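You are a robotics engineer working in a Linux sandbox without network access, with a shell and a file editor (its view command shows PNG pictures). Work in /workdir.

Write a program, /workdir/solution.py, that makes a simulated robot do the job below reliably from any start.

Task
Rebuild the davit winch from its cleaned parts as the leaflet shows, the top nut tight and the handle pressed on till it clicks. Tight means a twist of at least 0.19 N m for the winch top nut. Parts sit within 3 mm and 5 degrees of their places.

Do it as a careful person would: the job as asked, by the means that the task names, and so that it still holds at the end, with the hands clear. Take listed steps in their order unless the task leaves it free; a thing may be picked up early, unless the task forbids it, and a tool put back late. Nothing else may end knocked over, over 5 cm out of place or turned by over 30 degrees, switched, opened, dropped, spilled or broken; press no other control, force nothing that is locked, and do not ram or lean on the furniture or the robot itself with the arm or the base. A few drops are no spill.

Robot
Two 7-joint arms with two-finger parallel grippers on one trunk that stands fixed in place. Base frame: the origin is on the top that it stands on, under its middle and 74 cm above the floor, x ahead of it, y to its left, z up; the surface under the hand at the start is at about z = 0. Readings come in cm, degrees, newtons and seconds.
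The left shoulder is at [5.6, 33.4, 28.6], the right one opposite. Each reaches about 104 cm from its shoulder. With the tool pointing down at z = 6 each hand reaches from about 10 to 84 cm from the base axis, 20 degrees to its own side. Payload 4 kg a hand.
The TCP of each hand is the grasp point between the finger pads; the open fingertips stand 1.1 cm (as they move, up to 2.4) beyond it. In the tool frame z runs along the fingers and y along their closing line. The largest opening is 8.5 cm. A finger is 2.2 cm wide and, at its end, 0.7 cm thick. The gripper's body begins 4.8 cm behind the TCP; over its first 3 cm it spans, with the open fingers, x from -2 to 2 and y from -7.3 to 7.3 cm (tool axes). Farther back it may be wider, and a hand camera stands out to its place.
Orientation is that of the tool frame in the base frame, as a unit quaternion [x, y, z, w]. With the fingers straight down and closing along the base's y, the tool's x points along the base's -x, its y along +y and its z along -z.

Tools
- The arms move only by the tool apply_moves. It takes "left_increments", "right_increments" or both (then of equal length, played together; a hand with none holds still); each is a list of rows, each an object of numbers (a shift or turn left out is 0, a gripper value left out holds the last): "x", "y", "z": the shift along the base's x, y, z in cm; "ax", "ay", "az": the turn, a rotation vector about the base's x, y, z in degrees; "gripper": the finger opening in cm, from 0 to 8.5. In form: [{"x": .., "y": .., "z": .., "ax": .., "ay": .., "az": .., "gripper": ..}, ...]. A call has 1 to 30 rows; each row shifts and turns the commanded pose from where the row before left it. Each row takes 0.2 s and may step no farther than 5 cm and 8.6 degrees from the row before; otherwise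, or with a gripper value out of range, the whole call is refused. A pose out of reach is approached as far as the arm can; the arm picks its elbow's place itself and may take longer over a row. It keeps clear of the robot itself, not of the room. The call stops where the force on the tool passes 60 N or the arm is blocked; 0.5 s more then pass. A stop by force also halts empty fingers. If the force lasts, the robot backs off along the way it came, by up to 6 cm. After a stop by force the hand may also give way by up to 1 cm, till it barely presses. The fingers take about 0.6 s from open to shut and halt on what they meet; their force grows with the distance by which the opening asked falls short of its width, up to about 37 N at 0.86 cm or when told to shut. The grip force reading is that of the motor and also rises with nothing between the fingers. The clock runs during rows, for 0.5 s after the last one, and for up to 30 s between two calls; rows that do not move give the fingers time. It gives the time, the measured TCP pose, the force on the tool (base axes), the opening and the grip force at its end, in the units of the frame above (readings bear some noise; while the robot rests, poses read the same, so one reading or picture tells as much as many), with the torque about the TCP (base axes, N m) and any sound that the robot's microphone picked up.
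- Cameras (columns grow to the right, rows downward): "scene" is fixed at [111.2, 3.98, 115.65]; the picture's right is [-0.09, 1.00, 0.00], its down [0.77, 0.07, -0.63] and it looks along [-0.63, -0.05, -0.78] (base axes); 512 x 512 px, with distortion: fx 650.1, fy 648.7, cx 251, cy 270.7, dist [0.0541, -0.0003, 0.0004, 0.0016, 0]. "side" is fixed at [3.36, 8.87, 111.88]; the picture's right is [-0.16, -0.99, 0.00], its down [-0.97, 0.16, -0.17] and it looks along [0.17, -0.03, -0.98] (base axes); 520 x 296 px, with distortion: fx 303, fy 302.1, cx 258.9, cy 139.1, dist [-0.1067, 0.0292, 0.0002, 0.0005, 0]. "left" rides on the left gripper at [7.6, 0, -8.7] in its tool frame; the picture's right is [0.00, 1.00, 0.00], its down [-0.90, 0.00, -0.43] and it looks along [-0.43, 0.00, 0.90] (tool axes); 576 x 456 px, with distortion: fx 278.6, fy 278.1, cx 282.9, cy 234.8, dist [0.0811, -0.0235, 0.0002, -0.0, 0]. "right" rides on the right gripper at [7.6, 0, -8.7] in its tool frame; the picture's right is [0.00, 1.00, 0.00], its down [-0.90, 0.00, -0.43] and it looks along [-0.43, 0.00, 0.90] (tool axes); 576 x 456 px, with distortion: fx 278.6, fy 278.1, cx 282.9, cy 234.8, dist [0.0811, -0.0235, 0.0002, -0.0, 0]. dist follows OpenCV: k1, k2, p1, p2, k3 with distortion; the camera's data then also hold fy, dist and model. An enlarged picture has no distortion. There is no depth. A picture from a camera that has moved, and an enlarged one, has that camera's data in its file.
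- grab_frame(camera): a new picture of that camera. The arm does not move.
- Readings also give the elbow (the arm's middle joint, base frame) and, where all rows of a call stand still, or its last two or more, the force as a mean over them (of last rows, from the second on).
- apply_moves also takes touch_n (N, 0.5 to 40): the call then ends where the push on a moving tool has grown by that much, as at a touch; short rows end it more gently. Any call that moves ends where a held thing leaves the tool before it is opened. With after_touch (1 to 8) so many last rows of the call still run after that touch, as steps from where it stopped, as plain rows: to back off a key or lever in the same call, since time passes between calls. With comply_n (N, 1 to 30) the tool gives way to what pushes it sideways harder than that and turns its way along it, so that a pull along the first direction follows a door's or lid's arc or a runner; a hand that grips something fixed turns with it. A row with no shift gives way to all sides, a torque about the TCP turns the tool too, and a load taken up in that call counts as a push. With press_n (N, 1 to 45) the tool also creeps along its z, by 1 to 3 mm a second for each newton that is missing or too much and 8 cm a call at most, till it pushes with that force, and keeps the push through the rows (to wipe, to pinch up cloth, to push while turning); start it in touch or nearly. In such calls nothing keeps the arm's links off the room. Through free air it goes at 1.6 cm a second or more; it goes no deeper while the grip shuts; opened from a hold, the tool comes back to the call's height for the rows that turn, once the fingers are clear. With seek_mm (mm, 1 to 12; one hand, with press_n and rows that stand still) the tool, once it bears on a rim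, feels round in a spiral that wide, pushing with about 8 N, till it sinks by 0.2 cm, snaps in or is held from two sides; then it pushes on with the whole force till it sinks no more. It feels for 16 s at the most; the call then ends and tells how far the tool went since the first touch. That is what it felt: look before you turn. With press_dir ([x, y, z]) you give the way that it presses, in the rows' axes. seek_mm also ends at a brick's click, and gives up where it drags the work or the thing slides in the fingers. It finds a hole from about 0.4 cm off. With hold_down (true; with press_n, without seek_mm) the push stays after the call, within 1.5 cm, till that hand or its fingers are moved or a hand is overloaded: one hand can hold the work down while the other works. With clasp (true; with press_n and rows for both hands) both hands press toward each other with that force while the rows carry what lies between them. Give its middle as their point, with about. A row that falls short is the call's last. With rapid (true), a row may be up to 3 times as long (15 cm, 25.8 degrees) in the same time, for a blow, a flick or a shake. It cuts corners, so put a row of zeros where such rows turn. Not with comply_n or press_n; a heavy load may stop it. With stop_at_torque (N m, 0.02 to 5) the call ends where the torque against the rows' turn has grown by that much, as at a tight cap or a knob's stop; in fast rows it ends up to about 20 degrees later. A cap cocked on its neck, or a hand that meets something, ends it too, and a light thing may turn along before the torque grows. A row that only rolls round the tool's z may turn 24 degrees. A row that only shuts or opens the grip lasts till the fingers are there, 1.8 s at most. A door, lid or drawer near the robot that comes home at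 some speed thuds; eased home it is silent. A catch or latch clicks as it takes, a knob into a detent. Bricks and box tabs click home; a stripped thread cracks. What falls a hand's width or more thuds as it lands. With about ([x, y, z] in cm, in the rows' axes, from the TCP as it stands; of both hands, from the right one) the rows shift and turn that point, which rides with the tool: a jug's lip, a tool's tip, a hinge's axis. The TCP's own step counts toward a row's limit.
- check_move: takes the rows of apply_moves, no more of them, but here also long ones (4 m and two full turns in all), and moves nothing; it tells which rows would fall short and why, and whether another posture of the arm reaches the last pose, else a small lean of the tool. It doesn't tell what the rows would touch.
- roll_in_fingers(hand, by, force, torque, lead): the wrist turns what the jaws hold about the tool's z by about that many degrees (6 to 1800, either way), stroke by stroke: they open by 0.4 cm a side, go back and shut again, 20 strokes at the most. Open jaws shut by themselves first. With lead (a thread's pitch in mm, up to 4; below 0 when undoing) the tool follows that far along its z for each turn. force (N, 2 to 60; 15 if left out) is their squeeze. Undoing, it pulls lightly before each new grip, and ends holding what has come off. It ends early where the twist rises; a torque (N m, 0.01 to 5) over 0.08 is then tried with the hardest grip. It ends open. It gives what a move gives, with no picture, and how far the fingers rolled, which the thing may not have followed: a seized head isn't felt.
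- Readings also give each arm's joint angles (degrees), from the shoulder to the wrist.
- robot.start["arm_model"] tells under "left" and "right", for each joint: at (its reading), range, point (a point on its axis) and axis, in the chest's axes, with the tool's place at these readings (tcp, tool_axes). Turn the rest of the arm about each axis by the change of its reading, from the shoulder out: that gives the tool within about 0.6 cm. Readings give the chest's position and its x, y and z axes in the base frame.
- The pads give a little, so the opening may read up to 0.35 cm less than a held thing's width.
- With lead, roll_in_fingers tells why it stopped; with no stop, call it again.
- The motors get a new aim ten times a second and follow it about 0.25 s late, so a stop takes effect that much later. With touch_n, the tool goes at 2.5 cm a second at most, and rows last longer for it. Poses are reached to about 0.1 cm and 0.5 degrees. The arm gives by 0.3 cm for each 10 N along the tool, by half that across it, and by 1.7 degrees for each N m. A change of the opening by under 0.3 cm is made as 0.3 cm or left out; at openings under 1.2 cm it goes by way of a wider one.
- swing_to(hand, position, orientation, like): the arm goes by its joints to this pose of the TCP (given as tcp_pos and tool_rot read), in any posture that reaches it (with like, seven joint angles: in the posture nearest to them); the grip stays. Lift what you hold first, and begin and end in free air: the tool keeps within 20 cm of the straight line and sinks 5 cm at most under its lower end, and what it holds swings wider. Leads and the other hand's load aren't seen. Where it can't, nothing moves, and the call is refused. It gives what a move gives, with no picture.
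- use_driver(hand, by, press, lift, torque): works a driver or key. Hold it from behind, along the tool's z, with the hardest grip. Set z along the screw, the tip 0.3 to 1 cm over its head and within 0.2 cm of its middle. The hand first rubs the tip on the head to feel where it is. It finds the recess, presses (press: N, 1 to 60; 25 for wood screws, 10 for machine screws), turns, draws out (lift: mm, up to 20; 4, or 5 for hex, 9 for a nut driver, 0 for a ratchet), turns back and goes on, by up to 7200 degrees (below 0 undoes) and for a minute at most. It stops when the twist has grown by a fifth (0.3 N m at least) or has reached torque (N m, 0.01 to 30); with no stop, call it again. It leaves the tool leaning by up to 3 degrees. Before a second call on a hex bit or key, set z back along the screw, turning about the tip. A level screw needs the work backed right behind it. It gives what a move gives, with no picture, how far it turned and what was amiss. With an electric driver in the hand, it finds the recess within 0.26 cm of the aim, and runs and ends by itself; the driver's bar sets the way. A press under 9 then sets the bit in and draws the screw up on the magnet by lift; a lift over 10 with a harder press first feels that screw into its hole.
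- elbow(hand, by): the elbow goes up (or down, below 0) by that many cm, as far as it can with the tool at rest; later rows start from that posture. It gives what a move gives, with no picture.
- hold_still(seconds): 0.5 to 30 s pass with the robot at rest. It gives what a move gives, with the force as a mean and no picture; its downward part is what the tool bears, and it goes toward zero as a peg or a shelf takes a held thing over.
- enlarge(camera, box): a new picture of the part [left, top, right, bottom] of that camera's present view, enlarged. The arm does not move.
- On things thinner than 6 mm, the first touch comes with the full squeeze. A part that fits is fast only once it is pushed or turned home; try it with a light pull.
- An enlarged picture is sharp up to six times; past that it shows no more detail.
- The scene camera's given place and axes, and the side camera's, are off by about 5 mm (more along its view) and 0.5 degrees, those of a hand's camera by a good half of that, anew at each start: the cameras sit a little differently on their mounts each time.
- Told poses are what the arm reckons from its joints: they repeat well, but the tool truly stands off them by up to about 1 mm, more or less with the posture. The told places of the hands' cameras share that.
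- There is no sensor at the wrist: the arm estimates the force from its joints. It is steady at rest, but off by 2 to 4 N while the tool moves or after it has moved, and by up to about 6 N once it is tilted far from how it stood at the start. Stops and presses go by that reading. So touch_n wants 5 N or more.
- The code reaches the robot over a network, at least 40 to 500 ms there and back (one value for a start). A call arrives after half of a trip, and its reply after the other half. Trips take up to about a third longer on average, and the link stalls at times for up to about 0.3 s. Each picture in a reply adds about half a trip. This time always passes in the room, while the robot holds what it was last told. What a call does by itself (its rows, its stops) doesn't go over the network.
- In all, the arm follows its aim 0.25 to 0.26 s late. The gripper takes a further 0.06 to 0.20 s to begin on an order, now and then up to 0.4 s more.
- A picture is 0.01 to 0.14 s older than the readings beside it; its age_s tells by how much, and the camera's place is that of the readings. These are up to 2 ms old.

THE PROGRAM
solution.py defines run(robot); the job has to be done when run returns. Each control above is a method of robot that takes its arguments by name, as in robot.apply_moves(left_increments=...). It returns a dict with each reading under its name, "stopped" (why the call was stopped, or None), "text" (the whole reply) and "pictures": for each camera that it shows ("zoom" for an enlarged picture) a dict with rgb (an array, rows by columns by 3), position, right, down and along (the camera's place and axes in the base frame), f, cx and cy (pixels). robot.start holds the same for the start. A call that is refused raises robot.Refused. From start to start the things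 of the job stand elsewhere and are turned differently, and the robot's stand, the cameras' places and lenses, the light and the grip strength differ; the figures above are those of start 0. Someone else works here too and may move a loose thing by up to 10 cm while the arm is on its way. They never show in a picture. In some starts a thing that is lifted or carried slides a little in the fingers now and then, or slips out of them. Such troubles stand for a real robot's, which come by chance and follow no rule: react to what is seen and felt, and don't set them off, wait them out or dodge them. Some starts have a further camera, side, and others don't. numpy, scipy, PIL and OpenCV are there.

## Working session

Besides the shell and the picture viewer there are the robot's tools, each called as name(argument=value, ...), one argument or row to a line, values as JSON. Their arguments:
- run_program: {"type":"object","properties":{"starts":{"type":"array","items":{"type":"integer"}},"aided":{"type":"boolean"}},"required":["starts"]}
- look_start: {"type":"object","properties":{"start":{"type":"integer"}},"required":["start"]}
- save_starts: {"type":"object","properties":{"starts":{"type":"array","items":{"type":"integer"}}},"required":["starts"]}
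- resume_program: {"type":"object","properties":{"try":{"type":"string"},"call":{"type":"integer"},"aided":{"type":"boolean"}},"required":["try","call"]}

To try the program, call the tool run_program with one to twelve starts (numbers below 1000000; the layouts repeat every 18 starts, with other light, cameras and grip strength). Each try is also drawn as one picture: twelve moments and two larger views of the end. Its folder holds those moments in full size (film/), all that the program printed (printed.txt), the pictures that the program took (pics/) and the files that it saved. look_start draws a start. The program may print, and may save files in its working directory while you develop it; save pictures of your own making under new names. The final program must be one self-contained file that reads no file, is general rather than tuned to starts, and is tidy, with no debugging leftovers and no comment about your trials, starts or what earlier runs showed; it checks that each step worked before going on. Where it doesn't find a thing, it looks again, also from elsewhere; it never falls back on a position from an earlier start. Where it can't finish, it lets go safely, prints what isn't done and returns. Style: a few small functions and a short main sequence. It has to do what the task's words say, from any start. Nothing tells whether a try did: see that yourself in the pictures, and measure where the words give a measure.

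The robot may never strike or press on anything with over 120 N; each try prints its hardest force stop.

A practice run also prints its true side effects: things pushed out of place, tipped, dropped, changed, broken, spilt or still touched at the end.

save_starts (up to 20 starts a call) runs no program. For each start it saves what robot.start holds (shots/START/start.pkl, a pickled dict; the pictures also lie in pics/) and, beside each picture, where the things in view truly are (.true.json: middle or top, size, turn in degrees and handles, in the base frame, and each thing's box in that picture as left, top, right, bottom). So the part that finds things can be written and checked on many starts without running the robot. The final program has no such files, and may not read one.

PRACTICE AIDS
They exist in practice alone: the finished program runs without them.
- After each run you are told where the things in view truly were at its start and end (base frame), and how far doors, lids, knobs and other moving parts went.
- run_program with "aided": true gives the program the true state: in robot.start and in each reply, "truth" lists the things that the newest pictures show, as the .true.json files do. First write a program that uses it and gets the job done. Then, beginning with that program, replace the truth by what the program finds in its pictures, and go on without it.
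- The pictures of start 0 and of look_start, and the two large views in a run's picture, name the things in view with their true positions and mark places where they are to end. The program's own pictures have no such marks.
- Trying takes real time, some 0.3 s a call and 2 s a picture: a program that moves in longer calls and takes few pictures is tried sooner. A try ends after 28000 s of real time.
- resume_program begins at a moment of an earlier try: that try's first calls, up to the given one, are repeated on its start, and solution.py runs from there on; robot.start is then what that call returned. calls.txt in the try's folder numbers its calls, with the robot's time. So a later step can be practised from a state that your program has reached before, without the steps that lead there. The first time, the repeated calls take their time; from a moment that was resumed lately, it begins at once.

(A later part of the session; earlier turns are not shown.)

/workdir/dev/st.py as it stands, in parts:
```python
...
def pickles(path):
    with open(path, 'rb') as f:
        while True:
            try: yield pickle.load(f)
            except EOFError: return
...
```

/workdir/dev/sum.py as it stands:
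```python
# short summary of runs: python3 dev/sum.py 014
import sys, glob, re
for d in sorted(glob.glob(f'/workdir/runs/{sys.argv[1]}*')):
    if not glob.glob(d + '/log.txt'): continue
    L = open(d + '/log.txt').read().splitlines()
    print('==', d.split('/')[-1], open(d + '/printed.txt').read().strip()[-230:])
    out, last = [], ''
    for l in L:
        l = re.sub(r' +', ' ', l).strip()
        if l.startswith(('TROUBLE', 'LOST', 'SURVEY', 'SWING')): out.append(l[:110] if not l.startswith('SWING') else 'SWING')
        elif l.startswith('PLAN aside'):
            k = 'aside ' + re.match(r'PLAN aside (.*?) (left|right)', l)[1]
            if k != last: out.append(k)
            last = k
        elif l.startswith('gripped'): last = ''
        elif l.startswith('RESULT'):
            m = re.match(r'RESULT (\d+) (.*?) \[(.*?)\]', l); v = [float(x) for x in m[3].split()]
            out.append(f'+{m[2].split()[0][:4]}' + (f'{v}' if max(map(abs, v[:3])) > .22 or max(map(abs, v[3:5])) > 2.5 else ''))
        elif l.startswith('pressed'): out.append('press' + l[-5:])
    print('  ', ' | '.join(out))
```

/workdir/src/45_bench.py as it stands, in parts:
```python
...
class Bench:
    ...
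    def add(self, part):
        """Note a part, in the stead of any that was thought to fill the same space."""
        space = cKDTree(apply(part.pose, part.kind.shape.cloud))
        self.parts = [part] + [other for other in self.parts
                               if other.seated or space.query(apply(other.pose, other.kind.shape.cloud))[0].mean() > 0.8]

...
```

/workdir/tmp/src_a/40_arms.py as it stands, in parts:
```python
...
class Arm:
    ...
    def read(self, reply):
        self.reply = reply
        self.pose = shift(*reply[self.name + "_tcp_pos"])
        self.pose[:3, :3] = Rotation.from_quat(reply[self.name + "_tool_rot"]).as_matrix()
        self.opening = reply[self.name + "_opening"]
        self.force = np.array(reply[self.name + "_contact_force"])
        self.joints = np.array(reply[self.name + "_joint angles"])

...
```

```bash
cd /workdir; python3 dev/sum.py 019; for s in 46 48; do echo "#### $s"; grep -v '^    play' runs/019_start$s/log.txt | sed 's/  */ /g' | cut -c1-190 | tail -48; done
```

```text
== 019_start45 The winch is rebuilt: the top nut is tight and the handle has clicked.
   SURVEY 16 lacks [] call 97 | SWING | SWING | +larg | +smal | +smal | aside small gear | SWING | +smal | +carr | +pawl | aside pawl | +pawl | aside pawl | TROUBLE the pawl is not where it should be call 339 | +pawl | +bear | +spac | +bear | +drum | +top | +top | +hand | pressFalse | press True
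== 019_start46 Stopped: the top plate could not be fitted. Not fitted: top plate, top nut, handle.
   SURVEY 14 lacks ['large gear', 'pawl'] call 97 | +larg | +smal | +smal | +smal | +carr | +pawl | aside pawl | +pawl | aside pawl | +pawl | +bear | +spac | TROUBLE the bearing is not in the fingers call 458 | +bear | +drum | SWING | SWING | SWING | TROUBLE the arm does not get there call 534 | SWING | LOST the top plate is not in the fingers call 557 [ 39.79 -20.39 39.87] | SWING | +top[-3.44, -1.03, -8.57, -3.14, 1.95, 0.6] | TROUBLE the top plate does not sit right call 565 | TROUBLE no top plate is within reach call 565 | TROUBLE no top plate is within reach call 586 | TROUBLE no top plate is within reach call 591 | TROUBLE no top plate is within reach call 596 | TROUBLE no top plate is within reach call 601 | TROUBLE no top plate is within reach call 606 | TROUBLE no top plate is within reach call 611 | TROUBLE no top plate is within reach call 616 | TROUBLE no top plate is within reach call 621 | TROUBLE no top plate is within reach call 626
== 019_start47 The winch is rebuilt: the top nut is tight and the handle has clicked.
   SURVEY 15 lacks [] call 93 | +larg | +smal | aside small gear | +smal | aside small gear | SWING | +smal | +carr | +pawl | +pawl | aside pawl | TROUBLE the pawl is not in the fingers call 330 | aside pawl | +pawl | +bear | +spac | +bear | TROUBLE the drum is not in the fingers call 465 | +drum | +top | +top | +hand | pressFalse | press True
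== 019_start48 Stopped: the bearing could not be fitted. Not fitted: bearing, drum, top plate, top nut, handle.
   SURVEY 15 lacks ['pawl'] call 93 | aside large gear | +larg | +smal | +smal | SWING | SWING | SWING | TROUBLE the arm does not get there call 212 | SWING | +smal | +carr | +pawl | aside pawl | TROUBLE the pawl is not in the fingers call 379 | SWING | SWING | SWING | TROUBLE the arm does not get there call 432 | +pawl | aside pawl | +pawl | +bear | +spac | SWING | SWING | SWING | TROUBLE the arm does not get there call 571 | SWING | SWING | SWING | TROUBLE the arm does not get there call 595 | SWING | SWING | SWING | TROUBLE the arm does not get there call 620 | SWING | SWING | SWING | TROUBLE the arm does not get there call 647 | SWING | SWING | SWING | TROUBLE the arm does not get there call 671 | SWING | SWING | SWING | TROUBLE the arm does not get there call 698 | SWING | SWING | SWING | TROUBLE the arm does not get there call 723 | SWING | SWING | SWING | TROUBLE the arm does not get there call 747 | SWING | SWING | SWING | TROUBLE the arm does not get there call 772 | SWING | SWING | SWING | TROUBLE the arm does not get there call 797 | SWING | SWING | SWING | TROUBLE the arm does not get there call 823 | SWING | SWING | SWING | TROUBLE the arm does not get there call 849
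== 019_start49 The winch is rebuilt: the top nut is tight and the handle has clicked.
   SURVEY 15 lacks [] call 98 | aside large gear | +larg | +smal | +smal | SWING | SWING | SWING | SWING | TROUBLE the arm does not get there call 225 | SWING | SWING | SWING | TROUBLE the arm does not get there call 249 | SWING | SWING | SWING | TROUBLE the arm does not get there call 273 | SWING | SWING | +smal | +carr | +pawl | +pawl | aside pawl | +pawl | +bear | +spac | +bear | +drum | +top | +top | +hand | pressFalse | press True
== 019_start50 The winch is rebuilt: the top nut is tight and the handle has clicked.
   SURVEY 15 lacks [] call 84 | aside large gear | +larg | +smal | +smal | +smal | +carr | +pawl | +pawl | aside pawl | +pawl | +bear | +spac | +bear | +drum | +top | +top | aside handle | +hand | pressFalse | press True
#### 46
 base [ 0.01 -0.02 0. 0.01 0. -0.03] 0.61
 lowered [ 0.01 -0.03 -0. 0.09 -0.06 -0.15] [0.7 0.6 2.5]
 found 489 bearing 0.75 [35.61 6.46 11.97] lean 0 yaw 0 true bearing off [ 0.01 0.06 -0.03] tilt 0 yaw 90.0 | bearing:0.75 bearing:0.74 bearingL:0.07 ev 8.47
RESULT 489 bearing [ 0.02 -0.03 0.01 -0.01 -0.03 -0.1 ] true bearing off [ 0.01 0.06 -0.03] tilt 0 yaw 90.0
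PLAN direct drum left 0.77 [ 43.11 -12.58 6.39] tilt 0 w 5.80 yaw 178 180 [35.59 6.49 13.89] call 489 t 1004.90
 found 493 drum 0.64 [ 43.08 -12.52 6.39] lean 0 yaw 0 true drum off [-0.02 0.08 -0.01] tilt 0 yaw -90.0 | drum:0.64 drum:0.64 ev 25.35
 gripped 5.76 5.80
 held 505 drum 0.68 [ 0.05 0.07 0. 0.16 -0.14 0.06] true drum off [-0.01 0.09 0.01] tilt 0 yaw -90.0
 base [ 0.04 0.02 0.01 0. -0. 0.05] 0.65
 lowered [-0.04 -0.03 0. 0. -0.24 -0.08] [0.3 0.8 2.8]
 found 514 drum 0.62 [35.65 6.46 8.39] lean 0 yaw 1 true drum off [ 0.05 0.06 -0.01] tilt 0 yaw -90.0 | drum:0.62 drum:0.61 ev 22.50
RESULT 514 drum [ 0.07 -0.03 -0.01 0.02 -0.12 1.46] true drum off [ 0.05 0.06 -0.01] tilt 0 yaw -90.0
PLAN direct top plate right 1.78 [ 45.59 -25.59 2.29] tilt 0 w 5.20 yaw 165 165 [35.59 6.49 16.12] call 514 t 790.30
 found 520 top plate 0.68 [ 45.59 -25.6 2.31] lean 0 yaw -180 true top plate off [-0.01 0. 0.01] tilt 0 yaw -90.0 | top pla:0.68 top pla:0.68 ev 14.98
 gripped 5.04 5.20
SWING right 0 [35.5 6.45 20.11] [141. -33.9 107.6 103.4 34.8 69.3 -58.7] [ 53.31 30.05 -0. 86.28 0.14 63.72 -69. ] right hand would fall short: row 2, 3, 4 (row 2: joint 1 at its end (1 is a
UNWIND right [147.6 -14.6 95.6 66.6 15.8 111.3 -60.7]
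SWING right 1 [35.5 6.45 20.11] [147.6 -14.6 95.6 66.6 15.8 111.3 -60.7] [ 53.31 30.05 -0. 86.28 0.14 63.72 -69. ] right hand would fall short: row 2, 3, 4 (row 2: joint 1 at its end (1 is a
SWING right 2 [35.5 6.45 20.11] [147.6 -14.6 95.6 66.6 15.8 111.3 -60.7] [ 53.31 30.05 -0. 86.28 0.14 63.72 -69. ] right hand would fall short: row 2, 3, 4 (row 2: joint 1 at its end (1 is a
TROUBLE the arm does not get there call 534
PLAN direct top plate right 0.76 [ 45.51 -25.58 2.32] tilt 0 w 5.20 yaw 165 -165 [35.59 6.49 16.12] call 540 t 1088.80
 found 544 top plate 0.66 [ 45.44 -25.59 2.31] lean 0 yaw 0 true top plate off [0.04 0.01 0.01] tilt 0 yaw -90.0 | top pla:0.66 top pla:0.66 ev 14.39
 gripped 5.04 5.20
SWING right 0 [35.53 6.49 20.1 ] [141. -33.6 107.9 103.5 34.4 69. -58.7] [ 53.25 30.32 -0. 85.83 0.03 64.19 -38.32] right hand would fall short: row 2, 3, 4 (row 2: joint 1 at its end (1 is 
LOST the top plate is not in the fingers call 557 [ 39.79 -20.39 39.87]
SWING right 0 [35.59 6.49 22.12] [137.4 -18.2 95.3 79.9 18.3 97.9 -54.4] [ 53.18 28.99 -0. 84.09 0. 66.92 -38.45] right hand would fall short: row 2, 3 (row 2: joint 1 at its end (1 is at th
 found 565 top plate 0.48 [32.16 5.47 5.31] lean 4 yaw 30 true pawl off [-0.14 -1.03 -0.49] tilt 0 yaw -90.0 | top pla:0.29 top pla:0.08 top pla:0.06 ev 7.21
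RESULT 565 top plate [-3.44 -1.03 -8.57 -3.14 1.95 0.6 ] true top plate off [-10.54 22.57 3.91] tilt 0 yaw -82.0
TROUBLE the top plate does not sit right call 565
TROUBLE no top plate is within reach call 565
 found 586 top plate 0.65 [ 42.72 -17.11 1.39] lean 0 yaw -180 true top plate off [ 0.02 -0.01 -0.01] tilt 0 yaw -82.0 | top pla:0.65 ev 15.58
TROUBLE no top plate is within reach call 586
 found 591 top plate 0.64 [ 42.73 -17.11 1.4 ] lean 0 yaw 0 true top plate off [ 0.03 -0.01 0. ] tilt 0 yaw -82.0 | top pla:0.64 ev 15.28
TROUBLE no top plate is within reach call 591
 found 596 top plate 0.65 [ 42.74 -17.09 1.4 ] lean 0 yaw 0 true top plate off [ 0.04 0.01 -0. ] tilt 0 yaw -82.0 | top pla:0.65 ev 15.52
TROUBLE no top plate is within reach call 596
 found 601 top plate 0.64 [ 42.72 -17.09 1.4 ] lean 0 yaw 0 true top plate off [ 0.02 0.01 -0. ] tilt 0 yaw -82.0 | top pla:0.64 ev 15.15
TROUBLE no top plate is within reach call 601
 found 606 top plate 0.65 [ 42.73 -17.1 1.4 ] lean 0 yaw 0 true top plate off [0.03 0. 0. ] tilt 0 yaw -82.0 | top pla:0.65 ev 15.58
TROUBLE no top plate is within reach call 606
 found 611 top plate 0.65 [ 42.73 -17.12 1.4 ] lean 0 yaw 0 true top plate off [ 0.03 -0.02 -0. ] tilt 0 yaw -82.0 | top pla:0.65 ev 15.74
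TROUBLE no top plate is within reach call 611
 found 616 top plate 0.66 [ 42.7 -17.09 1.4 ] lean 0 yaw 0 true top plate off [-0. 0.01 0. ] tilt 0 yaw -82.0 | top pla:0.66 ev 16.02
TROUBLE no top plate is within reach call 616
 found 621 top plate 0.65 [ 42.7 -17.08 1.41] lean 0 yaw 0 true top plate off [-0. 0.02 0.01] tilt 0 yaw -82.0 | top pla:0.65 ev 15.50
TROUBLE no top plate is within reach call 621
 found 626 top plate 0.64 [ 42.73 -17.1 1.4 ] lean 0 yaw 0 true top plate off [ 0.03 0. -0. ] tilt 0 yaw -82.0 | top pla:0.64 ev 15.11
TROUBLE no top plate is within reach call 626
#### 48
PLAN direct bearing left 0.86 [55.21 36.51 1.3 ] tilt 0 w 3.52 yaw 179 -90 [35.49 1.37 13.74] call 704 t 1491.50
 found 708 bearing 0.65 [55.25 36.57 1.3 ] lean 0 yaw -1 true bearing off [-0.05 -0.03 0. ] tilt 0 yaw -45.0 | bearing:0.65 bearing:0.65 bearingL:0.40 ev 9.72
 gripped 3.39 3.52
SWING left 0 [35.49 1.33 21.25] [142. -38.3 125.3 85.3 31.9 73.1 -19.2] [ 47.07 22.06 -0. 97.17 0.03 60.72 -136.99] left hand would fall short: row 5, 6, 7, 8 (row 5: joint 1, 7 at its end (
UNWIND left [152.2 -9.4 110.8 66.8 9.2 109.8 -36.9]
SWING left 1 [35.49 1.33 21.25] [152.2 -9.4 110.8 66.8 9.2 109.8 -36.9] [ 47.07 22.06 -0. 97.17 0.03 60.72 -136.99] left hand would fall short: row 5, 6, 7, 8 (row 5: joint 1 at its end (1 i
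SWING left 2 [35.49 1.33 21.25] [152.2 -9.4 110.8 66.8 9.2 109.8 -36.9] [ 47.07 22.06 -0. 97.17 0.03 60.72 -136.99] left hand would fall short: row 5, 6, 7, 8 (row 5: joint 1 at its end (1 i
TROUBLE the arm does not get there call 723
PLAN direct bearing left 0.94 [55.33 36.54 1.34] tilt 0 w 3.52 yaw 179 60 [35.49 1.37 13.74] call 729 t 1531.80
 found 733 bearing 0.66 [55.29 36.53 1.3 ] lean 0 yaw 0 true bearing off [-0.11 -0.07 0. ] tilt 0 yaw -45.0 | bearing:0.66 bearing:0.65 bearingL:0.38 ev 9.82
 gripped 3.39 3.52
SWING left 0 [35.49 1.36 21.2 ] [142.5 -38. 126.3 85.3 31.2 72.7 -19.7] [47.22 22.04 -0. 97.31 0.32 60.56 72.82] left hand would fall short: row 6, 7, 8, 9 (row 6: joint 1 at its end (1 is a
UNWIND left [152. -9.6 110.4 66.4 9.4 110.1 -38. ]
SWING left 1 [35.49 1.36 21.2 ] [152. -9.6 110.4 66.4 9.4 110.1 -38. ] [47.22 22.04 -0. 97.31 0.32 60.56 72.82] left hand would fall short: row 6, 7, 8, 9 (row 6: joint 1 at its end (1 is at
SWING left 2 [35.49 1.36 21.2 ] [152. -9.6 110.4 66.4 9.4 110.1 -38. ] [47.22 22.04 -0. 97.31 0.32 60.56 72.82] left hand would fall short: row 6, 7, 8, 9 (row 6: joint 1 at its end (1 is at
TROUBLE the arm does not get there call 747
PLAN direct bearing left 1.03 [55.17 36.46 1.33] tilt 0 w 3.52 yaw 180 30 [35.49 1.37 13.74] call 753 t 1571.50
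 found 757 bearing 0.67 [55.24 36.45 1.3 ] lean 0 yaw 0 true bearing off [-0.06 -0.05 -0. ] tilt 0 yaw -45.0 | bearing:0.67 bearing:0.66 bearingL:0.37 ev 10.17
 gripped 3.39 3.52
SWING left 0 [35.53 1.31 21.2 ] [143.1 -38. 127. 85.2 31.1 72.7 -19.8] [ 47.02 22.44 -0. 96.67 -0. 61.29 103.39] left hand would fall short: row 6, 7, 8, 9 (row 6: joint 1 at its end (1 is a
UNWIND left [152.2 -9.1 111.5 66.8 8.7 109.6 -37.5]
SWING left 1 [35.53 1.31 21.2 ] [152.2 -9.1 111.5 66.8 8.7 109.6 -37.5] [ 47.02 22.44 -0. 96.67 -0. 61.29 103.39] left hand would fall short: row 6, 7, 8, 9 (row 6: joint 1 at its end (1 is 
SWING left 2 [35.53 1.31 21.2 ] [152.2 -9.1 111.5 66.8 8.7 109.6 -37.5] [ 47.02 22.44 -0. 96.67 -0. 61.29 103.39] left hand would fall short: row 6, 7, 8, 9 (row 6: joint 1 at its end (1 is 
TROUBLE the arm does not get there call 772
PLAN direct bearing left 1.11 [55.32 36.46 1.35] tilt 0 w 3.52 yaw -180 0 [35.49 1.37 13.74] call 778 t 1613.20
 found 782 bearing 0.66 [55.29 36.48 1.32] lean 0 yaw 1 true bearing off [-0.11 -0.12 0.02] tilt 0 yaw -45.0 | bearing:0.66 bearing:0.66 bearingL:0.37 ev 9.85
 gripped 3.39 3.52
SWING left 0 [35.5 1.4 21.26] [143.1 -37.8 127.1 84.9 30.8 72.9 -20.2] [ 47.36 22.06 -0. 97.15 0.61 60.83 132.8 ] left hand would fall short: row 7, 8, 9, 10 (row 7: joint 1 at its end (1 is
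UNWIND left [152.8 -8.7 112.6 66.9 8.7 109.4 -37.8]
SWING left 1 [35.5 1.4 21.26] [152.8 -8.7 112.6 66.9 8.7 109.4 -37.8] [ 47.36 22.06 -0. 97.15 0.61 60.83 132.8 ] left hand would fall short: row 7, 8, 9, 10 (row 7: joint 1 at its end (1 is 
SWING left 2 [35.5 1.4 21.26] [152.8 -8.7 112.6 66.9 8.7 109.4 -37.8] [ 47.36 22.06 -0. 97.15 0.61 60.83 132.8 ] left hand would fall short: row 7, 8, 9, 10 (row 7: joint 1 at its end (1 is 
TROUBLE the arm does not get there call 797
PLAN direct bearing left 1.19 [55.28 36.43 1.34] tilt 0 w 3.52 yaw -179 -30 [35.49 1.37 13.74] call 803 t 1654.90
 found 807 bearing 0.66 [55.27 36.37 1.3 ] lean 0 yaw 0 true bearing off [-0.03 -0.03 -0. ] tilt 0 yaw -45.0 | bearing:0.66 bearing:0.66 bearingL:0.36 ev 9.98
 gripped 3.39 3.52
SWING left 0 [35.54 1.39 21.22] [143.2 -37.7 127.1 85.1 30.9 72.7 -19.1] [ 24.08 24.78 -32.81 97.24 15.1 62.33 148.71] left hand would fall short: row 8, 9, 10, 11 (row 8: joint 1 at its end
UNWIND left [152.8 -9. 112.5 66.7 8.5 109.7 -36.7]
SWING left 1 [35.54 1.39 21.22] [152.8 -9. 112.5 66.7 8.5 109.7 -36.7] [ 24.08 24.78 -32.81 97.24 15.1 62.33 148.71] left hand would fall short: row 8, 9, 10, 11 (row 8: joint 1 at its end (
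SWING left 2 [35.54 1.39 21.22] [152.8 -9. 112.5 66.7 8.5 109.7 -36.7] [ 24.08 24.78 -32.81 97.24 15.1 62.33 148.71] left hand would fall short: row 8, 9, 10, 11 (row 8: joint 1 at its end (
TROUBLE the arm does not get there call 823
PLAN direct bearing left 1.20 [55.3 36.42 1.31] tilt 0 w 3.52 yaw 180 -60 [35.49 1.37 13.74] call 829 t 1696.30
 found 833 bearing 0.66 [55.27 36.33 1.32] lean 0 yaw 179 true bearing off [-0.13 -0.07 0.02] tilt 0 yaw -45.0 | bearing:0.66 bearing:0.66 bearingL:0.37 ev 9.85
 gripped 3.39 3.52
SWING left 0 [35.5 1.34 21.18] [142.9 -37.9 126.6 85.1 31. 72.9 -19. ] [ 84.23 31.57 56.99 97.25 -28.56 66.99 -139.19] left hand would fall short: row 6, 7, 8, 9 (row 6: joint 1, 7 at its en
UNWIND left [152.2 -8.4 112.2 66.9 8.5 109.4 -36.3]
SWING left 1 [35.5 1.34 21.18] [152.2 -8.4 112.2 66.9 8.5 109.4 -36.3] [ 84.23 31.57 56.99 97.25 -28.56 66.99 -139.19] left hand would fall short: row 6, 7, 8, 9 (row 6: joint 1, 7 at its en
SWING left 2 [35.5 1.34 21.18] [152.2 -8.4 112.2 66.9 8.5 109.4 -36.3] [ 84.23 31.57 56.99 97.25 -28.56 66.99 -139.19] left hand would fall short: row 6, 7, 8, 9 (row 6: joint 1, 7 at its en
TROUBLE the arm does not get there call 849
```

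```bash
cd /workdir && cat > tmp/w6.py <<'EOF'
exec(open('/workdir/dev/st.py').read())
np.set_printoptions(precision=0)
seen=set()
for d in sorted(sum([glob.glob(f'/workdir/runs/{a}*') for a in sys.argv[1:]],[])):
    last={}
    for n,(name,kw,o) in enumerate(pickles(d+'/rec.pkl')):
        if name=='swing_to':
            h=kw['hand']; j=np.array(last[h+'_joint angles']); like=np.array(kw['like'])
            key=(d,*(j//25),*(like//25))
            if key not in seen:
                seen.add(key)
                print(d[-11:],n,h[0],'load' if last[h+'_grasp_force']>10 else '    ',np.array(last[h+'_tcp_pos']),j,'->',np.array(kw['position']),like,o['refused'][:9] if 'refused' in o else ('OK',round(o['t']-last['t']),np.array(o[h+'_joint angles'])))
        if 'left_tcp_pos' in o: last=o
EOF
OMP_NUM_THREADS=1 python3 tmp/w6.py 016 019 | sed 's/array//; s/  */ /g; s/\. / /g; s/\.\]/]/g'
```

```text
016_start36 175 l load [ 33 -12 28] [ 92 51 24 57 28 99 -116] -> [ 33 -12 28] [ 82 63 -0 65 41 88 -139] ('OK', 2, ([ 83., 50., 2., 57., 41., 104., -124]))
016_start36 366 l [40 1 32] [175 -40 94 84 42 87 -28] -> [40 -3 32] [46 22 -0 77 -0 76 4] ('OK', 7, ([47., 22., 1., 77., -1., 76., 4]))
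016_start37 240 r [16 31 28] [-103 -64 -124 6 -63 118 -61] -> [16 31 28] [ 77 61 -0 46 -9 78 -59] it found 
016_start37 242 r [ 35 -16 50] [-97 -17 -97 64 -18 113 8] -> [ 35 -16 50] [ 30 5 -0 65 0 109 -0] ('OK', 7, ([ 29., 5., -1., 65., 0., 109., -0]))
016_start37 245 r [16 31 28] [ 76 63 -10 8 -1 114 -66] -> [16 31 28] [ 77 61 -0 46 -9 78 -59] ('OK', 2, ([ 78., 62., 15., 8., -24., 114., -64]))
016_start37 249 r [16 31 28] [ 83 50 23 36 -28 96 -93] -> [16 31 28] [ 76 54 -0 61 -11 62 -101] ('OK', 2, ([ 73., 48., -11., 39., -1., 90., -110]))
016_start38 77 r [ 26 -19 24] [173 -75 39 126 44 118 175] -> [ 14 -16 28] [107 58 -35 139 55 75 150] ('OK', 6, ([ 80., 30., -70., 132., 36., 105., 176]))
016_start38 82 r [ 14 -16 28] [ 80 30 -71 132 36 105 176] -> [ 14 -16 28] [107 58 -35 139 55 75 150] ('OK', 1, ([ 81., 30., -70., 132., 36., 105., 175]))
016_start38 93 r [ 14 -64 29] [-102 48 -88 93 45 118 175] -> [ 20 -78 36] [-73 22 0 69 -0 89 73] ('OK', 7, ([-73., 22., 0., 69., -0., 89., 73]))
016_start38 162 r [31 26 28] [ -72 -38 -136 87 21 33 -66] -> [31 27 28] [ 86 51 -0 96 89 43 -136] ('OK', 7, ([ 70., 36., -25., 88., 78., 60., -107]))
016_start38 206 r load [32 -8 23] [ 89 74 128 110 -59 118 -175] -> [ 34 -13 28] [ 12 57 36 140 -85 88 -166] it found 
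016_start38 208 r load [ 33 -10 30] [ 88 64 129 102 -52 118 -176] -> [ 35 -16 50] [ 30 5 -0 65 0 109 -0] ('OK', 11, ([ 31., 6., 1., 65., 0., 110., -0]))
016_start38 253 r [16 3 28] [ 95 31 -22 100 49 97 -146] -> [ 20 -78 36] [-73 22 0 69 -0 89 73] ('OK', 12, ([-73., 22., 0., 69., -0., 89., 73]))
016_start38 256 r [ 18 -37 29] [-78 -47 8 138 -21 80 80] -> [15 9 28] [ 119 59 17 91 36 71 -145] it found 
016_start38 258 r [ 35 -16 50] [-96 -24 -81 64 -27 117 -4] -> [ 35 -16 50] [ 30 5 -0 65 0 109 -0] ('OK', 6, ([ 27., 6., -3., 65., 0., 110., -1]))
016_start38 302 l load [ 33 -12 28] [ -87 -52 -148 57 24 95 -111] -> [ 33 -12 28] [ 82 63 -0 66 41 88 -140] it found 
016_start38 304 l load [35 16 50] [-120 -7 -139 65 -5 110 -62] -> [35 16 50] [ 30 5 -0 65 0 109 -0] it found 
016_start38 461 r load [25 14 28] [ 102 46 11 75 48 93 -126] -> [26 14 28] [ 96 66 -0 78 53 83 -148] ('OK', 1, ([ 97., 46., 1., 75., 53., 96., -129]))
016_start38 491 r [28 13 28] [ 80 50 2 44 25 112 -134] -> [28 13 28] [ 79 60 -0 59 24 92 -145] ('OK', 1, ([ 81., 51., 7., 44., 22., 112., -132]))
016_start40 342 l [15 49 28] [-167 -21 -72 116 -17 88 -168] -> [ 3 54 28] [ -53 31 60 108 -11 89 -149] ('OK', 7, ([ -48., 25., 64., 105., -7., 96., -151]))
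016_start40 389 r [18 34 28] [ 70 56 -18 24 2 96 -107] -> [16 38 28] [ 73 65 -0 42 -21 70 -97] it found 
016_start40 391 r [ 35 -16 50] [ 21 6 -10 65 1 110 -59] -> [ 35 -16 50] [ 30 5 -0 65 0 109 -0] ('OK', 4, ([ 29., 6., -1., 65., 0., 110., -0]))
016_start40 394 r [17 35 28] [ 84 60 63 25 -72 106 -96] -> [16 38 28] [ 73 65 -0 42 -21 70 -97] it found 
016_start40 396 r [ 35 -16 50] [ 93 14 88 67 -15 112 -41] -> [ 35 -16 50] [ 30 5 -0 65 0 109 -0] ('OK', 5, ([ 33., 5., 3., 65., -0., 110., 0]))
016_start40 399 r [19 29 28] [ 61 49 -31 43 10 87 68] -> [16 38 28] [ 73 65 -0 42 -21 70 83] it found 
016_start40 401 r [ 35 -16 50] [ 8 7 -26 65 3 109 117] -> [ 35 -16 50] [ 30 5 -0 65 0 109 -0] ('OK', 7, ([ 26., 6., -5., 65., 1., 109., -1]))
016_start40 409 r [17 35 22] [ 70 56 -9 35 -10 84 -104] -> [16 38 28] [ 73 65 -0 42 -21 70 -97] it found 
016_start40 411 r [ 35 -16 50] [ 32 5 2 65 -0 109 -60] -> [ 35 -16 50] [ 30 5 -0 65 0 109 -0] ('OK', 4, ([ 28., 6., -2., 65., 0., 110., -1]))
016_start41 79 l [15 36 29] [-19 -55 -2 136 1 74 4] -> [ 9 -11 28] [ 116 61 17 74 20 85 -142] it found 
016_start41 81 l [35 16 50] [-19 13 -67 64 12 110 -58] -> [35 16 50] [ 30 5 -0 65 0 109 -0] ('OK', 4, ([ 29., 6., -2., 65., 0., 110., -1]))
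016_start41 132 r [26 21 28] [ -56 -32 -123 103 20 22 -66] -> [26 26 28] [ 77 50 -20 105 104 54 -141] ('OK', 6, ([ 63., 36., -42., 96., 86., 64., -110]))
016_start41 333 l [15 49 28] [-163 -16 -73 116 -15 86 -174] -> [ 3 54 28] [ -53 31 60 108 -11 89 -149] ('OK', 7, ([ -48., 26., 66., 105., -8., 97., -150]))
016_start41 545 r [22 22 28] [103 39 20 69 26 76 -99] -> [22 22 28] [ 93 51 -0 81 43 63 -123] ('OK', 2, ([ 94., 39., 3., 68., 36., 81., -105]))
016_start41 552 r [22 22 28] [ 95 38 4 69 36 80 -105] -> [22 22 28] [ 93 51 -0 81 43 63 -123] ('OK', 1, ([ 95., 38., 4., 69., 36., 80., -105]))
016_start43 82 r [16 31 28] [ 81 55 24 25 -30 105 -73] -> [16 31 28] [ 76 59 -0 51 -10 72 -73] ('OK', 2, ([ 74., 56., -12., 23., 0., 103., -81]))
016_start43 86 r [16 31 28] [ 74 56 -12 22 -0 104 -81] -> [16 31 28] [ 76 59 -0 51 -10 72 -73] ('OK', 1, ([ 74., 56., -12., 22., -0., 104., -81]))
016_start43 90 r [16 31 28] [ 74 56 -11 23 -1 103 -81] -> [16 31 28] [ 77 55 -0 60 -11 62 -102] ('OK', 2, ([ 75., 49., -7., 38., -4., 90., -109]))
016_start43 203 l load [32 3 28] [ 174 -44 85 97 43 88 -106] -> [34 -2 28] [ 72 55 -0 78 30 83 -149] it found 
016_start43 205 l load [35 16 50] [148 -21 83 67 23 114 -68] -> [35 16 50] [ 30 5 -0 65 0 109 -0] it found 
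016_start43 207 l load [34 2 29] [ 176 -39 93 93 39 86 -136] -> [34 -2 28] [ 72 55 -0 78 30 83 -149] it found 
016_start43 209 l load [35 16 50] [ 148 -22 82 67 24 114 -108] -> [35 16 50] [ 30 5 -0 65 0 109 -0] it found 
016_start43 231 l load [16 22 28] [ -13 -49 -88 127 10 74 -107] -> [33 -3 28] [ 93 60 17 87 35 75 -143] it found 
016_start43 233 l load [35 16 50] [ -4 9 -43 64 6 110 -74] -> [35 16 50] [ 30 5 -0 65 0 109 -0] ('OK', 5, ([ 25., 6., -6., 65., 1., 109., -1]))
019_start45 101 l [20 78 36] [ 67 -46 87 71 49 106 36] -> [14 18 28] [ 153 58 36 136 12 41 -148] ('OK', 11, ([ 136., 15., 11., 131., 30., 88., -158]))
019_start45 117 l load [14 18 28] [ 162 18 44 131 28 83 -148] -> [35 5 28] [ 82 50 20 83 28 92 -138] ('OK', 5, ([ 86., 44., 27., 80., 28., 98., -130]))
019_start45 199 l [20 78 36] [ 69 -34 110 71 32 95 48] -> [17 32 28] [-35 42 -47 134 21 56 142] ('OK', 10, ([-64., 25., -82., 118., 6., 93., 147]))
019_start46 529 r load [ 45 -26 28] [138 -30 103 96 30 78 -55] -> [35 6 28] [ 53 30 -0 86 0 64 -69] it found 
019_start46 531 r load [ 35 -16 50] [148 -15 96 67 16 111 -61] -> [ 35 -16 50] [ 30 5 -0 65 0 109 -0] it found 
019_start46 533 r load [ 35 -16 50] [148 -15 96 67 16 111 -61] -> [35 6 28] [ 53 30 -0 86 0 64 -69] it found 
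019_start46 556 r load [ 45 -26 28] [138 -30 104 96 29 78 -54] -> [36 6 28] [ 53 30 -0 86 0 64 -38] it found 
019_start46 561 r [ 40 -20 42] [137 -18 95 80 18 98 -54] -> [36 6 28] [ 53 29 -0 84 0 67 -38] ('OK', 6, ([ 53., 27., -0., 77., 0., 77., -38]))
019_start47 215 l load [29 18 28] [141 -75 68 104 25 93 69] -> [33 -9 28] [ 75 63 -0 60 28 94 -146] ('OK', 11, ([ 78., 51., 11., 48., 25., 112., -130]))
019_start48 207 l load [32 3 28] [ 174 -38 90 98 39 84 -109] -> [33 -3 28] [ 83 61 17 73 21 86 -141] it found 
019_start48 209 l load [35 16 50] [148 -22 83 67 24 114 -76] -> [35 16 50] [ 30 5 -0 65 0 109 -0] it found 
019_start48 211 l load [35 16 50] [148 -22 83 67 24 114 -76] -> [33 -3 28] [ 83 61 17 73 21 86 -141] it found 
019_start48 232 l load [22 30 28] [134 -74 73 110 16 108 91] -> [33 -2 28] [ 92 55 18 91 32 68 -139] ('OK', 13, ([ 93., 37., 21., 84., 34., 88., -124]))
019_start48 427 l load [21 25 28] [138 -24 110 113 3 92 146] -> [31 1 28] [ 79 32 -0 130 77 38 -149] it found 
019_start48 429 l load [35 16 50] [149 -11 104 67 12 110 140] -> [35 16 50] [ 30 5 -0 65 0 109 -0] it found 
019_start48 431 l load [35 16 50] [149 -11 104 67 12 110 140] -> [31 1 28] [ 79 32 -0 130 77 38 -149] it found 
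019_start48 566 l load [55 37 28] [141 -36 123 78 30 82 -18] -> [36 1 28] [ 47 22 -0 97 -0 61 -47] it found 
019_start48 568 l load [35 16 50] [152 -9 110 67 9 110 -38] -> [35 16 50] [ 30 5 -0 65 0 109 -0] it found 
019_start48 570 l load [35 16 50] [152 -9 110 67 9 110 -38] -> [36 1 28] [ 47 22 -0 97 -0 61 -47] it found 
019_start48 590 l load [55 37 28] [141 -36 121 78 30 83 -18] -> [35 1 28] [ 47 22 -0 97 -0 61 -76] it found 
019_start48 594 l load [35 16 50] [152 -10 110 67 10 110 -38] -> [35 1 28] [ 47 22 -0 97 -0 61 -76] it found 
019_start48 615 l load [55 37 28] [141 -36 122 78 30 82 -18] -> [35 1 28] [ 47 22 -0 97 -0 61 -16] it found 
019_start48 619 l load [35 16 50] [151 -10 110 67 9 110 -38] -> [35 1 28] [ 47 22 -0 97 -0 61 -16] it found 
019_start48 642 l load [55 37 28] [142 -35 123 78 29 82 -17] -> [35 1 28] [ 47 22 -0 97 -0 61 -107] it found 
019_start48 646 l load [35 16 50] [151 -10 109 67 10 110 -38] -> [35 1 28] [ 47 22 -0 97 -0 61 -107] it found 
019_start48 666 l load [55 37 28] [142 -36 123 78 30 82 -17] -> [36 1 28] [47 22 -0 97 0 61 13] it found 
019_start48 670 l load [35 16 50] [152 -9 112 67 9 110 -37] -> [36 1 28] [47 22 -0 97 0 61 13] it found 
019_start48 693 l load [55 37 28] [142 -35 123 78 29 82 -17] -> [36 1 28] [47 22 -0 97 0 61 43] it found 
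019_start48 697 l load [35 16 50] [153 -10 111 66 10 110 -38] -> [36 1 28] [47 22 -0 97 0 61 43] it found 
019_start48 718 l load [55 37 28] [142 -35 124 78 29 82 -16] -> [35 1 28] [ 47 22 -0 97 0 61 -137] it found 
019_start48 722 l load [35 16 50] [152 -9 111 67 9 110 -37] -> [35 1 28] [ 47 22 -0 97 0 61 -137] it found 
019_start48 742 l load [55 37 28] [142 -36 123 78 29 82 -18] -> [35 1 28] [47 22 -0 97 0 61 73] it found 
019_start48 746 l load [35 16 50] [152 -10 110 66 9 110 -38] -> [35 1 28] [47 22 -0 97 0 61 73] it found 
019_start48 767 l load [55 36 28] [142 -35 124 78 29 82 -18] -> [36 1 28] [ 47 22 -0 97 -0 61 103] it found 
019_start48 771 l load [35 16 50] [152 -9 112 67 9 110 -38] -> [36 1 28] [ 47 22 -0 97 -0 61 103] it found 
019_start48 792 l load [55 37 28] [143 -35 126 78 28 82 -17] -> [35 1 28] [ 47 22 -0 97 1 61 133] it found 
019_start48 796 l load [35 16 50] [153 -9 113 67 9 109 -38] -> [35 1 28] [ 47 22 -0 97 1 61 133] it found 
019_start48 818 l load [55 36 28] [142 -35 124 78 29 82 -17] -> [36 1 28] [ 24 25 -33 97 15 62 149] it found 
019_start48 822 l load [35 16 50] [153 -9 112 67 8 110 -37] -> [36 1 28] [ 24 25 -33 97 15 62 149] it found 
019_start48 844 l load [55 36 28] [142 -36 124 78 29 82 -17] -> [35 1 28] [ 84 32 57 97 -29 67 -139] it found 
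019_start48 848 l load [35 16 50] [152 -8 112 67 8 109 -36] -> [35 1 28] [ 84 32 57 97 -29 67 -139] it found 
019_start49 201 r [28 0 28] [ 74 39 -24 88 -130 -107 30] -> [ 20 -78 36] [-73 22 0 69 -0 89 73] ('OK', 15, ([-72., 22., 1., 69., -0., 89., 73]))
019_start49 220 l load [12 23 28] [145 -59 70 124 9 89 92] -> [29 -7 28] [ 86 61 17 67 14 88 -141] it found 
019_start49 222 l load [35 16 50] [149 -23 82 67 25 114 127] -> [35 16 50] [ 30 5 -0 65 0 109 -0] it found 
019_start49 224 l load [35 16 50] [149 -23 82 67 25 114 127] -> [29 -7 28] [ 86 61 17 67 14 88 -141] it found 
019_start49 244 l load [12 23 28] [138 -40 85 124 2 87 118] -> [28 -7 28] [ 84 53 -0 84 36 76 -145] it found 
019_start49 246 l load [35 16 50] [149 -23 81 67 25 115 126] -> [35 16 50] [ 30 5 -0 65 0 109 -0] it found 
019_start49 248 l load [35 16 50] [149 -23 81 67 25 115 126] -> [28 -7 28] [ 84 53 -0 84 36 76 -145] it found 
019_start49 268 l load [12 23 28] [138 -41 83 124 2 87 117] -> [29 -7 28] [ 86 60 17 68 15 88 -142] it found 
```

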